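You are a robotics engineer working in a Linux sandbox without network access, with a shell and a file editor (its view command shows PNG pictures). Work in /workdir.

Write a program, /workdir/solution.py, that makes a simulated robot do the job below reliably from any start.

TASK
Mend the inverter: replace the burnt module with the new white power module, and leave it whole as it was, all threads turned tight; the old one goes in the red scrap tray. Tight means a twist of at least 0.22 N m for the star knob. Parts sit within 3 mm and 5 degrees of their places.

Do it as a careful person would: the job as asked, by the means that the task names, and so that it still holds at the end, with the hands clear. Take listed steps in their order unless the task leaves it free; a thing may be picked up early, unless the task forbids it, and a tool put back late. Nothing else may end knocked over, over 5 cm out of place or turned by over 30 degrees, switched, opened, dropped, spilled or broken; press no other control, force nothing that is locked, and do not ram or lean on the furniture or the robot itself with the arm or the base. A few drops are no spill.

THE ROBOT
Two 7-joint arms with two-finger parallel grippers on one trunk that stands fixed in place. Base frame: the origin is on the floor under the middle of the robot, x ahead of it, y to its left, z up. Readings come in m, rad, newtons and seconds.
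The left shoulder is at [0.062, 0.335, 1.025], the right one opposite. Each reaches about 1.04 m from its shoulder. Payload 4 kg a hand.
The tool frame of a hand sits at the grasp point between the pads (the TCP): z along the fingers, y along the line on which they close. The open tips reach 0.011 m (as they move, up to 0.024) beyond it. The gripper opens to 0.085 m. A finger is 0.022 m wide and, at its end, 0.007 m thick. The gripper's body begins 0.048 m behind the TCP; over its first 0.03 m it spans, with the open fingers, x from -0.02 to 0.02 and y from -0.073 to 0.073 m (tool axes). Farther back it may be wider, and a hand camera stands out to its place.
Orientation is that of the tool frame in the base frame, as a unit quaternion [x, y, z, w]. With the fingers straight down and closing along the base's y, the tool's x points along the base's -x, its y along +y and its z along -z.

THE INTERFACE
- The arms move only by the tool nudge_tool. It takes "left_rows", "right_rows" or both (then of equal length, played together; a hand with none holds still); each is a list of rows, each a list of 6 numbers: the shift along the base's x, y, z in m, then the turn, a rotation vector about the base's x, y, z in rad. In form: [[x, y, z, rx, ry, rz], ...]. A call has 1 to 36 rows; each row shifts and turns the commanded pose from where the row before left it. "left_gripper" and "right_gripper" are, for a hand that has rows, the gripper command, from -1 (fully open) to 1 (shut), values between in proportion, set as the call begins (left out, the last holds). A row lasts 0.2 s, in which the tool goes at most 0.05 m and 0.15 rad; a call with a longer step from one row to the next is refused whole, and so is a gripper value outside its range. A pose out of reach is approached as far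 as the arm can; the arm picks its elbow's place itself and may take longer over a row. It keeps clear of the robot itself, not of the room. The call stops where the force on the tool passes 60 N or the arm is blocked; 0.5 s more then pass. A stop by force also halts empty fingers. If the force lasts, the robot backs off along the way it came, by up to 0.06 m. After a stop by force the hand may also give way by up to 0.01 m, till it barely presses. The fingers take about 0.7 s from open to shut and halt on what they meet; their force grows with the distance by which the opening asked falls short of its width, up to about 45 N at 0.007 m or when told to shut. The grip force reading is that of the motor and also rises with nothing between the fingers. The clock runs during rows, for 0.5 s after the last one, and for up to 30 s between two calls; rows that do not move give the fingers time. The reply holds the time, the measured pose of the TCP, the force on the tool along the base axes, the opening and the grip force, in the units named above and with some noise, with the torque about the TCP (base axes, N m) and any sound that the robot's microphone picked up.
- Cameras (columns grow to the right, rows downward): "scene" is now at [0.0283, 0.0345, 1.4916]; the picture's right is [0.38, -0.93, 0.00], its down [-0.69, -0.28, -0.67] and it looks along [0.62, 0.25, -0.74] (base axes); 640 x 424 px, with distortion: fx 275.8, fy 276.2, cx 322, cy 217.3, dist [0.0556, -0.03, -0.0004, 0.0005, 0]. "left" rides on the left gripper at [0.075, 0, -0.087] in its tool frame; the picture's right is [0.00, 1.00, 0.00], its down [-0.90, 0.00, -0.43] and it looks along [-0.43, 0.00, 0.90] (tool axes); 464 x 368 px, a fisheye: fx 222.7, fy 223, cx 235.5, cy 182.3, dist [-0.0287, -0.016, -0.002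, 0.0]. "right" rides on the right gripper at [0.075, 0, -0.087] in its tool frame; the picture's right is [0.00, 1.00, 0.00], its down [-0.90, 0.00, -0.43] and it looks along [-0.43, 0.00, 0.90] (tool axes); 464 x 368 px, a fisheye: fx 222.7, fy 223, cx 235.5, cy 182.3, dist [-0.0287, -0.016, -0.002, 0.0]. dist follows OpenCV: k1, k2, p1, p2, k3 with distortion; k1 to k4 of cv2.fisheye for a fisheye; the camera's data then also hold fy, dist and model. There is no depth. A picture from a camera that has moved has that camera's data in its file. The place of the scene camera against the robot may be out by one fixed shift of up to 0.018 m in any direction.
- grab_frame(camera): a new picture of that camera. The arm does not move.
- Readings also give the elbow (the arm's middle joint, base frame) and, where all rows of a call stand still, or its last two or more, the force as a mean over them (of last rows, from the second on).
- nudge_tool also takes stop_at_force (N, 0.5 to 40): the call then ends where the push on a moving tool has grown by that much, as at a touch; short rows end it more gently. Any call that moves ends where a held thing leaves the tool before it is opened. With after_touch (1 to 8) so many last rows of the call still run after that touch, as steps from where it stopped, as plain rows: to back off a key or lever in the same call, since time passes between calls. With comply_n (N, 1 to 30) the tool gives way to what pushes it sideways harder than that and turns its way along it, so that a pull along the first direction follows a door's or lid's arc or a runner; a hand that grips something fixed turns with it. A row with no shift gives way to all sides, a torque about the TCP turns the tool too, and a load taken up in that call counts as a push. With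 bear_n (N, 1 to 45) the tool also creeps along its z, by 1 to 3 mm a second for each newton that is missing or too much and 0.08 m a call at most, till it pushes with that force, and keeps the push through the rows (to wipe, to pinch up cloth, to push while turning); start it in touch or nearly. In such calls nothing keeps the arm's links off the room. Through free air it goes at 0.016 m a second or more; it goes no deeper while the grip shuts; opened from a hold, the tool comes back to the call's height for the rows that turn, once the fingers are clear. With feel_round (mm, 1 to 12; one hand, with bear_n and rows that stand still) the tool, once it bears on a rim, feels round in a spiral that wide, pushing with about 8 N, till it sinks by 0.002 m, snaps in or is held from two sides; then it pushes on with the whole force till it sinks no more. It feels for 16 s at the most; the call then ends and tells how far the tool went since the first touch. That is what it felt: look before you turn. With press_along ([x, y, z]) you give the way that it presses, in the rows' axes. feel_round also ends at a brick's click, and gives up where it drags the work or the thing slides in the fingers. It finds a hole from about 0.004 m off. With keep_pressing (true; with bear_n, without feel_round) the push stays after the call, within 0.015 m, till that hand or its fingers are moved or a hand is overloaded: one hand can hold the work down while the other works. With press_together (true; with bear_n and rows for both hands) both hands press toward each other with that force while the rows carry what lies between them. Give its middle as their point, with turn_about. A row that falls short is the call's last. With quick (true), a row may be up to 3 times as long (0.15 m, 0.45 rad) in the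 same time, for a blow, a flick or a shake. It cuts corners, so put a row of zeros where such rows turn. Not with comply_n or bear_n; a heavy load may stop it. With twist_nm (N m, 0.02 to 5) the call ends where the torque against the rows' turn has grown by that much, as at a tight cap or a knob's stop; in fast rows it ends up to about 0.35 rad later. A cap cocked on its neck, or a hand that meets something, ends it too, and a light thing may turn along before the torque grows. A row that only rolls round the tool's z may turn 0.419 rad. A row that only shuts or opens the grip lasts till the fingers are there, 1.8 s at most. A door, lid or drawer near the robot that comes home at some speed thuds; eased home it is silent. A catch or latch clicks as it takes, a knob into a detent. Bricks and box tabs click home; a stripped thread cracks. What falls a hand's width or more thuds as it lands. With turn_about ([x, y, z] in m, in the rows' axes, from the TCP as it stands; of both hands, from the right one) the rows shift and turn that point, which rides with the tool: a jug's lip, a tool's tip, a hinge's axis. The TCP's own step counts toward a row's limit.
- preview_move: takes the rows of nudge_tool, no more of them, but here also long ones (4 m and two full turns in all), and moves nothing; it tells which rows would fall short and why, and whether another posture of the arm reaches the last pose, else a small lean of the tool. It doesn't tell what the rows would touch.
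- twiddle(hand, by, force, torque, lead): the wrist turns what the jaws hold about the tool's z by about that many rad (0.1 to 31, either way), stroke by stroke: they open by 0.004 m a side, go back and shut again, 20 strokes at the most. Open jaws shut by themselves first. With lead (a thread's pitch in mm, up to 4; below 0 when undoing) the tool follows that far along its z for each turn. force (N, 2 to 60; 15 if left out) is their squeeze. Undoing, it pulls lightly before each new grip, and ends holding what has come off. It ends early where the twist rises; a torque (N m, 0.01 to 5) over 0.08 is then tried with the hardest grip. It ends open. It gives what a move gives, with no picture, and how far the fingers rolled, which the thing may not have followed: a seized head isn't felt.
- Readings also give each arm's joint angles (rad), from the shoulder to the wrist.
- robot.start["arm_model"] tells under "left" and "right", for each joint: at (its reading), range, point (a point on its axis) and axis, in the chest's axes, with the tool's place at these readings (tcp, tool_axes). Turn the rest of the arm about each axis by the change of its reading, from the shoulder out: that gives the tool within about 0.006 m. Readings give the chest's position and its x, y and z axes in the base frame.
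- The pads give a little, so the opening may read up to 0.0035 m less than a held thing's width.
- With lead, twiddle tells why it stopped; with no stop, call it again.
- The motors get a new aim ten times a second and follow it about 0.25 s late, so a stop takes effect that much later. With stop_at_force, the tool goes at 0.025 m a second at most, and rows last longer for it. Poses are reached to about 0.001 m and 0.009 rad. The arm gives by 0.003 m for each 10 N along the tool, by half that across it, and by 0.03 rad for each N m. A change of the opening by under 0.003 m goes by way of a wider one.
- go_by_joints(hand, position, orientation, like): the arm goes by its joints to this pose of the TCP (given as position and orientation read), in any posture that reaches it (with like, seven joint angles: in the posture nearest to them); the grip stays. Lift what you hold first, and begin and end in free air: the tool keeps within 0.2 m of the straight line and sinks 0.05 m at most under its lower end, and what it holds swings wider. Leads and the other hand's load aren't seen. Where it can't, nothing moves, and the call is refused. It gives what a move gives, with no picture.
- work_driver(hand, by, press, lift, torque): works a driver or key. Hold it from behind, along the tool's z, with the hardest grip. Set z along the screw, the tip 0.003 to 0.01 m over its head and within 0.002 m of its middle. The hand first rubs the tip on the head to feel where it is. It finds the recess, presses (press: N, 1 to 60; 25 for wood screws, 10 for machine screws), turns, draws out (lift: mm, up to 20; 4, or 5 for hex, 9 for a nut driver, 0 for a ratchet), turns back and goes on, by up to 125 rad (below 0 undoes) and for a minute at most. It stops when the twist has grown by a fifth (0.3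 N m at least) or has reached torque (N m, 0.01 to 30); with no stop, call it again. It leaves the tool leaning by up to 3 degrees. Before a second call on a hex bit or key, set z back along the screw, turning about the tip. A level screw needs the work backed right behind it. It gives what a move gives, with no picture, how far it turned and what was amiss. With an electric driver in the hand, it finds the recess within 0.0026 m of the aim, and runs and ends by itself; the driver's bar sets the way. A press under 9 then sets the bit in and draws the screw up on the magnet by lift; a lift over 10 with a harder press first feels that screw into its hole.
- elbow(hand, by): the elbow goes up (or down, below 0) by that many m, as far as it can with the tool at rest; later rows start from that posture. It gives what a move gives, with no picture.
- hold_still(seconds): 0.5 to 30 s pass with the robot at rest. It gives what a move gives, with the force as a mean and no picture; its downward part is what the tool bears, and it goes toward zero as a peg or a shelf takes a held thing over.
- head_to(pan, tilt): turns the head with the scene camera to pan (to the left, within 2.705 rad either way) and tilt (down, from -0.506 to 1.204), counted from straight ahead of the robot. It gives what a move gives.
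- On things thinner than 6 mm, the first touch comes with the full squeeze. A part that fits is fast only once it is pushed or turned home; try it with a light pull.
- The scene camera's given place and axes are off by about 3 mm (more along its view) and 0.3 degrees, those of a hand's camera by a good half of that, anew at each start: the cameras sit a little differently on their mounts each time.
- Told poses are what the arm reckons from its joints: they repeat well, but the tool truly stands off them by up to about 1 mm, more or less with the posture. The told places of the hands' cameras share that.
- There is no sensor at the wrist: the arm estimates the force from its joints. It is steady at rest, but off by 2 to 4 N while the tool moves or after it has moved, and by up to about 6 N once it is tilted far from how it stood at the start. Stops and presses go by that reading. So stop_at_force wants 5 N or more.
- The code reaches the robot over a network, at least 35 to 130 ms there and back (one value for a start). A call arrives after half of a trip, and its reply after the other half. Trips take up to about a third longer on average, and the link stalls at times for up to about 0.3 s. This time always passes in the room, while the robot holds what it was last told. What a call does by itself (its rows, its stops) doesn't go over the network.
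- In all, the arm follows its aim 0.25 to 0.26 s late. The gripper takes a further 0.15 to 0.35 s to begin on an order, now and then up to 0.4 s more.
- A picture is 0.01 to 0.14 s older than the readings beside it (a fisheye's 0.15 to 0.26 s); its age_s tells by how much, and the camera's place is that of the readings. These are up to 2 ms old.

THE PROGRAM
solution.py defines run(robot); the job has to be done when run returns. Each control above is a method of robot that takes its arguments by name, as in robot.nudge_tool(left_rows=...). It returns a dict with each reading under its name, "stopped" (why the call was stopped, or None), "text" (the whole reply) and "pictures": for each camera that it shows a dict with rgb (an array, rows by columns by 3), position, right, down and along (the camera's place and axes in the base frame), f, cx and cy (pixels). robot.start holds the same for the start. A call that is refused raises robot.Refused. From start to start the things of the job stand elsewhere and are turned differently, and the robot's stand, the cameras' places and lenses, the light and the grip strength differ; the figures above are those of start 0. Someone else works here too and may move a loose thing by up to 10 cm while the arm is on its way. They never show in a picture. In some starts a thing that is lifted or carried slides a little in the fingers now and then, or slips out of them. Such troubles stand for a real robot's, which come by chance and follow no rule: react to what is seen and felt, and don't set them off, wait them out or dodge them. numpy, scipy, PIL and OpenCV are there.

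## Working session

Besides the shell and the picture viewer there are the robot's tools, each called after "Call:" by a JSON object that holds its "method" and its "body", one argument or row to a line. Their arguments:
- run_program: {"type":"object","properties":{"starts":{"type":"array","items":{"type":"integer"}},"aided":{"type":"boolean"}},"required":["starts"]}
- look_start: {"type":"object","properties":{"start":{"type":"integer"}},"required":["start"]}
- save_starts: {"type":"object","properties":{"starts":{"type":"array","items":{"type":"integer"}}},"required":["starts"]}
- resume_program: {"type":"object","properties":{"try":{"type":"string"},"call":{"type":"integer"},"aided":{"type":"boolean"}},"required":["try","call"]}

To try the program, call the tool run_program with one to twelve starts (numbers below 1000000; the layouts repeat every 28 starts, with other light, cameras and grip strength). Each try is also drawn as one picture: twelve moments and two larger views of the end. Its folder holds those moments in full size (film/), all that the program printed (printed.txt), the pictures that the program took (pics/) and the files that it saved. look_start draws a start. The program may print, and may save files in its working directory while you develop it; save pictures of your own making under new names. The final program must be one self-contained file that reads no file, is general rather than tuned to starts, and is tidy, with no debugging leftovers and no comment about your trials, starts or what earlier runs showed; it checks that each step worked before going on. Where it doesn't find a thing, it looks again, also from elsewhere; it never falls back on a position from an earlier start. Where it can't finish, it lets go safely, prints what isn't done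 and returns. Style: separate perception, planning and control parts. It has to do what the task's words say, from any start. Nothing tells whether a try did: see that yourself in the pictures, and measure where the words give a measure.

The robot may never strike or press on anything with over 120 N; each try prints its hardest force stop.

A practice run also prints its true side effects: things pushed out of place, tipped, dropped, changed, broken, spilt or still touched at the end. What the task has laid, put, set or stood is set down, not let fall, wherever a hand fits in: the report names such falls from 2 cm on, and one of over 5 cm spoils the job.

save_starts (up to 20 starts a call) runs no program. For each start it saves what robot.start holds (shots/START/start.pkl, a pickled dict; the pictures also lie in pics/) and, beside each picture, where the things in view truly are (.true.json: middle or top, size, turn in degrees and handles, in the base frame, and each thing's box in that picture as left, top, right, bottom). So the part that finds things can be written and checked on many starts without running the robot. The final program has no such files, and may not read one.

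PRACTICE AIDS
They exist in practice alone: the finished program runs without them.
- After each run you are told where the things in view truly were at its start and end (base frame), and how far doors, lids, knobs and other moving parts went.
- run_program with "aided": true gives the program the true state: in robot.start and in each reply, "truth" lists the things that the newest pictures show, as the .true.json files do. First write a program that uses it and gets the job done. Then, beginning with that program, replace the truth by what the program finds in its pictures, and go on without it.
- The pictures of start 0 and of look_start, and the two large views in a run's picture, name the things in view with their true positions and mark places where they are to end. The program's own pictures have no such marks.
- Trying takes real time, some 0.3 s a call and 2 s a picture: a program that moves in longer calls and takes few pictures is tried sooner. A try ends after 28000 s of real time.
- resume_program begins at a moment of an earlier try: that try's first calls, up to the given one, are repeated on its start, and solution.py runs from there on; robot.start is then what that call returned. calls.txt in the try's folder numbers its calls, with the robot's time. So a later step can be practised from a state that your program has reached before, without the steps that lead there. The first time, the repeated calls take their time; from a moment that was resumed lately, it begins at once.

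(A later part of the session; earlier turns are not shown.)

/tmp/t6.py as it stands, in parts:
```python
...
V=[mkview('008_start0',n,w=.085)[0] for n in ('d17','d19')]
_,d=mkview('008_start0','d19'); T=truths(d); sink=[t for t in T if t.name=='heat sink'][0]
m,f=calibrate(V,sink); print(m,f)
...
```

View /tmp/a.png

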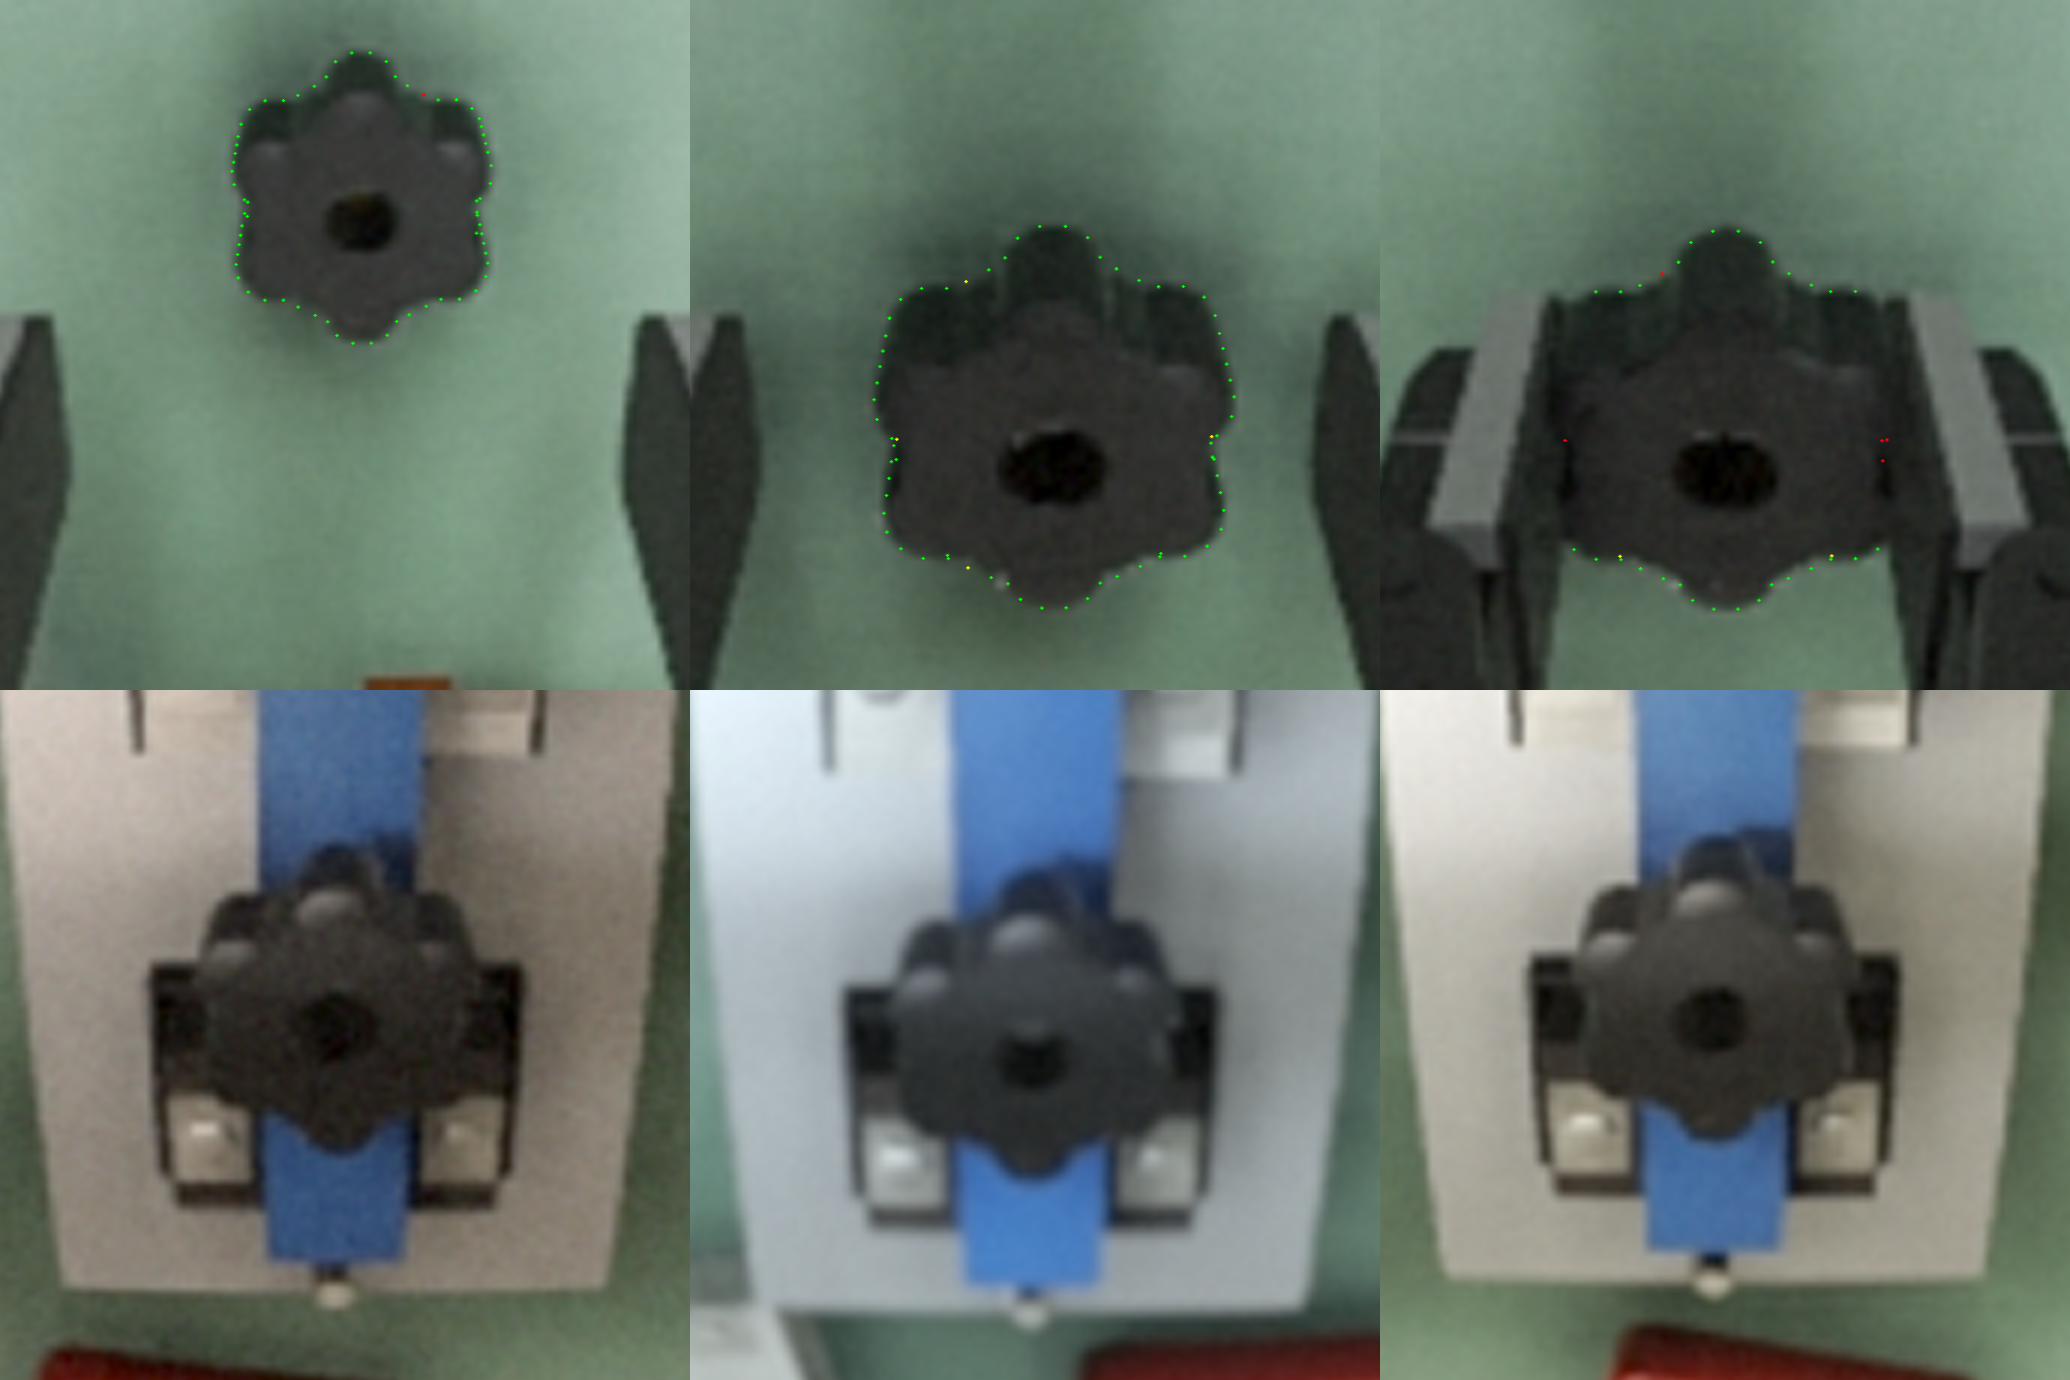

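```bash
cd /workdir && sed -i "s/T=truths(d); sink=\[t for t in T if t.name=='heat sink'\]\[0\]\$/T=[t for t in truths(d) if t.name!='knob']; sink=[t for t in T if t.name=='heat sink'][0]/" /tmp/t6.py && python3 /tmp/t6.py | tail -6
```

```text
sink [ 0.0556 -0.3224 -0.      0.      0.     -3.4137] 0.7142857142857143 0.990909090909091 0.0
[(np.float64(-90.6), np.float64(0.5)), (np.float64(-90.0), np.float64(0.52)), (np.float64(-47.1), np.float64(0.14)), (np.float64(-31.8), np.float64(0.52))]
sink [ 1.6276 -0.6142 -0.     -0.     -0.     -0.282 ] 0.7727272727272727 0.9369747899159664 0.008403361344537815
[(np.float64(-91.0), np.float64(0.47)), (np.float64(-86.4), np.float64(0.34)), (np.float64(-67.6), np.float64(-0.05)), (np.float64(-32.0), np.float64(0.43))]
sink [-0.2319  0.3586 -0.     -0.     -0.      3.6413] 0.7175324675324676 0.995475113122172 0.0
[(np.float64(-90.1), np.float64(0.5)), (np.float64(-89.5), np.float64(0.53)), (np.float64(-38.5), np.float64(0.41)), (np.float64(-30.3), np.float64(0.52))]
```

Call:
{"method": "run_program", "body": {
  "starts": [0,2,3,7,11,26],
  "aided": true
}}

```text
start 0: the program ran to its end; ended at 524 s after 178 calls; force stops 0; side effects: none; picture: runs/015_start0/film.png
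truly, at the start (base frame, m): white power module middle [0.665, 0.371, 0.795], turned -90.0 degrees; white power module middle [0.522, 0.328, 0.752], turned -31.0 degrees; blue clamp bar middle [0.665, 0.335, 0.81], turned -90.0 degrees; orange finger guard middle [0.665, 0.335, 0.816], turned -90.0 degrees; burnt module middle [0.665, 0.299, 0.795], turned -90.0 degrees; red scrap tray top [0.681, 0.162, 0.744], turned -147.0 degrees; finned heat sink middle [0.665, 0.335, 0.783], turned -90.0 degrees; grey caddy middle [0.651, -0.025, 0.753], turned -90.0 degrees
truly, at the end (base frame, m): white power module middle [0.662, 0.369, 0.795], turned -92.0 degrees; white power module middle [0.673, 0.596, 0.752], turned 89.0 degrees; blue clamp bar middle [0.545, 0.189, 0.745], turned -90.0 degrees; star knob middle [0.671, 0.509, 0.751], turned 8.0 degrees; orange finger guard middle [0.56, 0.555, 0.772], turned -90.0 degrees; burnt module middle [0.682, 0.16, 0.756], turned -148.0 degrees; red scrap tray top [0.682, 0.16, 0.744], turned -147.0 degrees; leaflet middle [0.871, 0.446, 0.873], turned -93.0 degrees; finned heat sink middle [0.661, 0.333, 0.783], turned -92.0 degrees; red scrap tray middle [0.682, 0.16, 0.751], turned -147.0 degrees
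fit new module: it has shifted in the hand; trying again
fit new module: it has shifted in the hand; trying again
fit new module: it has shifted in the hand; trying again
fit new module: it has shifted in the hand; trying again
fit new module: it did not go home; trying again
Stopped: it went wrong too often. Not done: fit new module, fit bar, fit knob, tighten knob, fit guard

start 2: the program ran to its end; ended at 525 s after 182 calls; force stops 0; side effects: none; picture: runs/015_start2/film.png
truly, at the start (base frame, m): white power module middle [0.665, 0.321, 0.795], turned -90.0 degrees; white power module middle [0.769, 0.239, 0.752], turned -58.0 degrees; blue clamp bar middle [0.665, 0.285, 0.81], turned -90.0 degrees; orange finger guard middle [0.665, 0.285, 0.816], turned -90.0 degrees; burnt module middle [0.665, 0.249, 0.795], turned -90.0 degrees; red scrap tray top [0.72, 0.107, 0.744], turned -90.0 degrees; finned heat sink middle [0.665, 0.285, 0.783], turned -90.0 degrees
truly, at the end (base frame, m): white power module middle [0.662, 0.319, 0.795], turned -94.0 degrees; white power module middle [0.581, 0.122, 0.752], turned -94.0 degrees; blue clamp bar middle [0.585, 0.485, 0.745], turned -91.0 degrees; star knob middle [0.665, 0.45, 0.751], turned -1.0 degrees; orange finger guard middle [0.546, 0.285, 0.772], turned -90.0 degrees; burnt module middle [0.724, 0.106, 0.756], turned -89.0 degrees; red scrap tray top [0.723, 0.107, 0.744], turned -90.0 degrees; red scrap tray middle [0.723, 0.107, 0.751], turned -90.0 degrees; finned heat sink middle [0.66, 0.283, 0.783], turned -94.0 degrees; grey caddy middle [0.651, -0.075, 0.753], turned -90.0 degrees; yellow cloth middle [0.868, -0.053, 0.761], its own corners [[0.853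, -0.034, 0.741], [0.877, -0.15, 0.742], [0.818, -0.024, 0.768], [0.836, 0.039, 0.741]], 20% lying open; leaflet middle [0.941, 0.274, 0.873], turned -82.0 degrees
fit new module: it has shifted in the hand; trying again
fit new module: it has shifted in the hand; trying again
fit new module: it did not go home; trying again
fit new module: it has shifted in the hand; trying again
fit new module: it did not go home; trying again
Stopped: it went wrong too often. Not done: fit new module, fit bar, fit knob, tighten knob, fit guard

start 3: the program ran to its end; ended at 515 s after 168 calls; force stops 0; side effects: none; picture: runs/015_start3/film.png
truly, at the start (base frame, m): white power module middle [0.665, 0.321, 0.795], turned -90.0 degrees; white power module middle [0.542, 0.077, 0.752], turned -28.0 degrees; blue clamp bar middle [0.665, 0.285, 0.81], turned -90.0 degrees; orange finger guard middle [0.665, 0.285, 0.816], turned -90.0 degrees; burnt module middle [0.665, 0.249, 0.795], turned -90.0 degrees; red scrap tray top [0.695, 0.121, 0.744], turned -84.0 degrees; finned heat sink middle [0.665, 0.285, 0.783], turned -90.0 degrees; grey caddy middle [0.651, -0.075, 0.753], turned -90.0 degrees
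truly, at the end (base frame, m): white power module middle [0.665, 0.321, 0.795], turned -90.0 degrees; white power module middle [0.689, 0.531, 0.752], turned 90.0 degrees; blue clamp bar middle [0.584, 0.486, 0.745], turned -90.0 degrees; star knob middle [0.665, 0.449, 0.751], turned 0.0 degrees; orange finger guard middle [0.545, 0.285, 0.772], turned -90.0 degrees; burnt module middle [0.695, 0.119, 0.756], turned -83.0 degrees; red scrap tray top [0.695, 0.121, 0.744], turned -84.0 degrees; leaflet middle [0.895, 0.365, 0.873], turned -97.0 degrees; finned heat sink middle [0.665, 0.285, 0.783], turned -90.0 degrees; soldering station cord middle [0.765, 0.891, 0.779]; red scrap tray middle [0.695, 0.121, 0.751], turned -84.0 degrees
fit new module: it has shifted in the hand; trying again
fit new module: it has shifted in the hand; trying again
fit new module: it has shifted in the hand; trying again
fit new module: it has shifted in the hand; trying again
fit new module: it has shifted in the hand; trying again
Stopped: it went wrong too often. Not done: fit new module, fit bar, fit knob, tighten knob, fit guard

start 7: the program ran to its end; ended at 420 s after 119 calls; force stops 1, the hardest at 63 N; side effects: none; picture: runs/015_start7/film.png
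truly, at the start (base frame, m): white power module middle [0.665, 0.371, 0.795], turned -90.0 degrees; white power module middle [0.603, 0.205, 0.752], turned -170.0 degrees; blue clamp bar middle [0.665, 0.335, 0.81], turned -90.0 degrees; orange finger guard middle [0.665, 0.335, 0.816], turned -90.0 degrees; burnt module middle [0.665, 0.299, 0.795], turned -90.0 degrees; red scrap tray top [0.72, 0.157, 0.744], turned -90.0 degrees; finned heat sink middle [0.665, 0.335, 0.783], turned -90.0 degrees
truly, at the end (base frame, m): white power module middle [0.665, 0.371, 0.795], turned -90.0 degrees; white power module middle [0.688, 0.574, 0.831], turned -90.0 degrees; blue clamp bar middle [0.586, 0.56, 0.745], turned -91.0 degrees; star knob middle [0.666, 0.487, 0.754], turned 5.0 degrees; orange finger guard middle [0.688, 0.587, 0.783], turned -91.0 degrees; burnt module middle [0.721, 0.156, 0.756], turned -91.0 degrees; red scrap tray top [0.721, 0.157, 0.744], turned -90.0 degrees; finned heat sink middle [0.665, 0.335, 0.783], turned -90.0 degrees; leaflet middle [0.915, 0.326, 0.873], turned -94.0 degrees; soldering station cord middle [0.765, 0.941, 0.779]; red scrap tray middle [0.721, 0.157, 0.751], turned -90.0 degrees
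fit new module: it did not go home; trying again
  while recovering: the arm was stopped: stopped in row 12 (left hand): the force on the tool passed its limit at 63 N (the readings are from after the stop); the commanded pose is now the measured one
  while recovering: the arm did not get to its goal
  while recovering: the arm did not get to its goal
  while recovering: the arm did not get to its goal
  while recovering: the arm was stopped: stopped in row 4 (left hand): the arm was blocked; the commanded pose is now the measured one
Stopped: the hand could not be freed. Not done: fit new module, fit bar, fit knob, tighten knob, fit guard

start 11: the program ran to its end; ended at 510 s after 178 calls; force stops 0; side effects: none; picture: runs/015_start11/film.png
truly, at the start (base frame, m): white power module middle [0.665, 0.371, 0.795], turned -90.0 degrees; white power module middle [0.561, 0.311, 0.752], turned -99.0 degrees; blue clamp bar middle [0.665, 0.335, 0.81], turned -90.0 degrees; orange finger guard middle [0.665, 0.335, 0.816], turned -90.0 degrees; burnt module middle [0.665, 0.299, 0.795], turned -90.0 degrees; red scrap tray top [0.676, 0.147, 0.744], turned -105.0 degrees; finned heat sink middle [0.665, 0.335, 0.783], turned -90.0 degrees; grey caddy middle [0.651, -0.025, 0.753], turned -90.0 degrees
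truly, at the end (base frame, m): white power module middle [0.665, 0.371, 0.795], turned -90.0 degrees; white power module middle [0.677, 0.583, 0.752], turned -90.0 degrees; blue clamp bar middle [0.55, 0.175, 0.745], turned -90.0 degrees; star knob middle [0.676, 0.5, 0.751], turned -1.0 degrees; orange finger guard middle [0.561, 0.555, 0.772], turned -90.0 degrees; burnt module middle [0.677, 0.145, 0.756], turned -104.0 degrees; red scrap tray top [0.676, 0.147, 0.744], turned -105.0 degrees; finned heat sink middle [0.665, 0.335, 0.783], turned -90.0 degrees; leaflet middle [0.934, 0.384, 0.873], turned -77.0 degrees; red scrap tray middle [0.676, 0.147, 0.751], turned -105.0 degrees
fit new module: it has shifted in the hand; trying again
fit new module: it has shifted in the hand; trying again
fit new module: it did not go home; trying again
fit new module: it has shifted in the hand; trying again
fit new module: it has shifted in the hand; trying again
Stopped: it went wrong too often. Not done: fit new module, fit bar, fit knob, tighten knob, fit guard

start 26: the program ran to its end; ended at 563 s after 194 calls; force stops 0; side effects: none; picture: runs/015_start26/film.png
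truly, at the start (base frame, m): white power module middle [0.665, 0.321, 0.795], turned -90.0 degrees; white power module middle [0.588, 0.106, 0.752], turned 7.0 degrees; blue clamp bar middle [0.665, 0.285, 0.81], turned -90.0 degrees; orange finger guard middle [0.665, 0.285, 0.816], turned -90.0 degrees; burnt module middle [0.665, 0.249, 0.795], turned -90.0 degrees; red scrap tray top [0.712, 0.119, 0.744], turned 74.0 degrees; grey caddy middle [0.651, -0.075, 0.753], turned -90.0 degrees; finned heat sink middle [0.665, 0.285, 0.783], turned -90.0 degrees
truly, at the end (base frame, m): white power module middle [0.656, 0.318, 0.795], turned -91.0 degrees; white power module middle [0.692, 0.538, 0.752], turned 89.0 degrees; blue clamp bar middle [0.586, 0.486, 0.745], turned -90.0 degrees; star knob middle [0.665, 0.459, 0.751], turned -3.0 degrees; orange finger guard middle [0.546, 0.285, 0.772], turned -89.0 degrees; burnt module middle [0.717, 0.117, 0.756], turned -105.0 degrees; red scrap tray top [0.714, 0.118, 0.744], turned 75.0 degrees; finned heat sink middle [0.655, 0.282, 0.783], turned -91.0 degrees; leaflet middle [0.942, 0.316, 0.873], turned -107.0 degrees; soldering station cord middle [0.765, 0.891, 0.779]; red scrap tray middle [0.714, 0.118, 0.751], turned 75.0 degrees
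fit new module: it did not go home; trying again
fit new module: it has shifted in the hand; trying again
fit new module: it has shifted in the hand; trying again
fit new module: it has shifted in the hand; trying again
fit new module: it has shifted in the hand; trying again
Stopped: it went wrong too often. Not done: fit new module, fit bar, fit knob, tighten knob, fit guard
```

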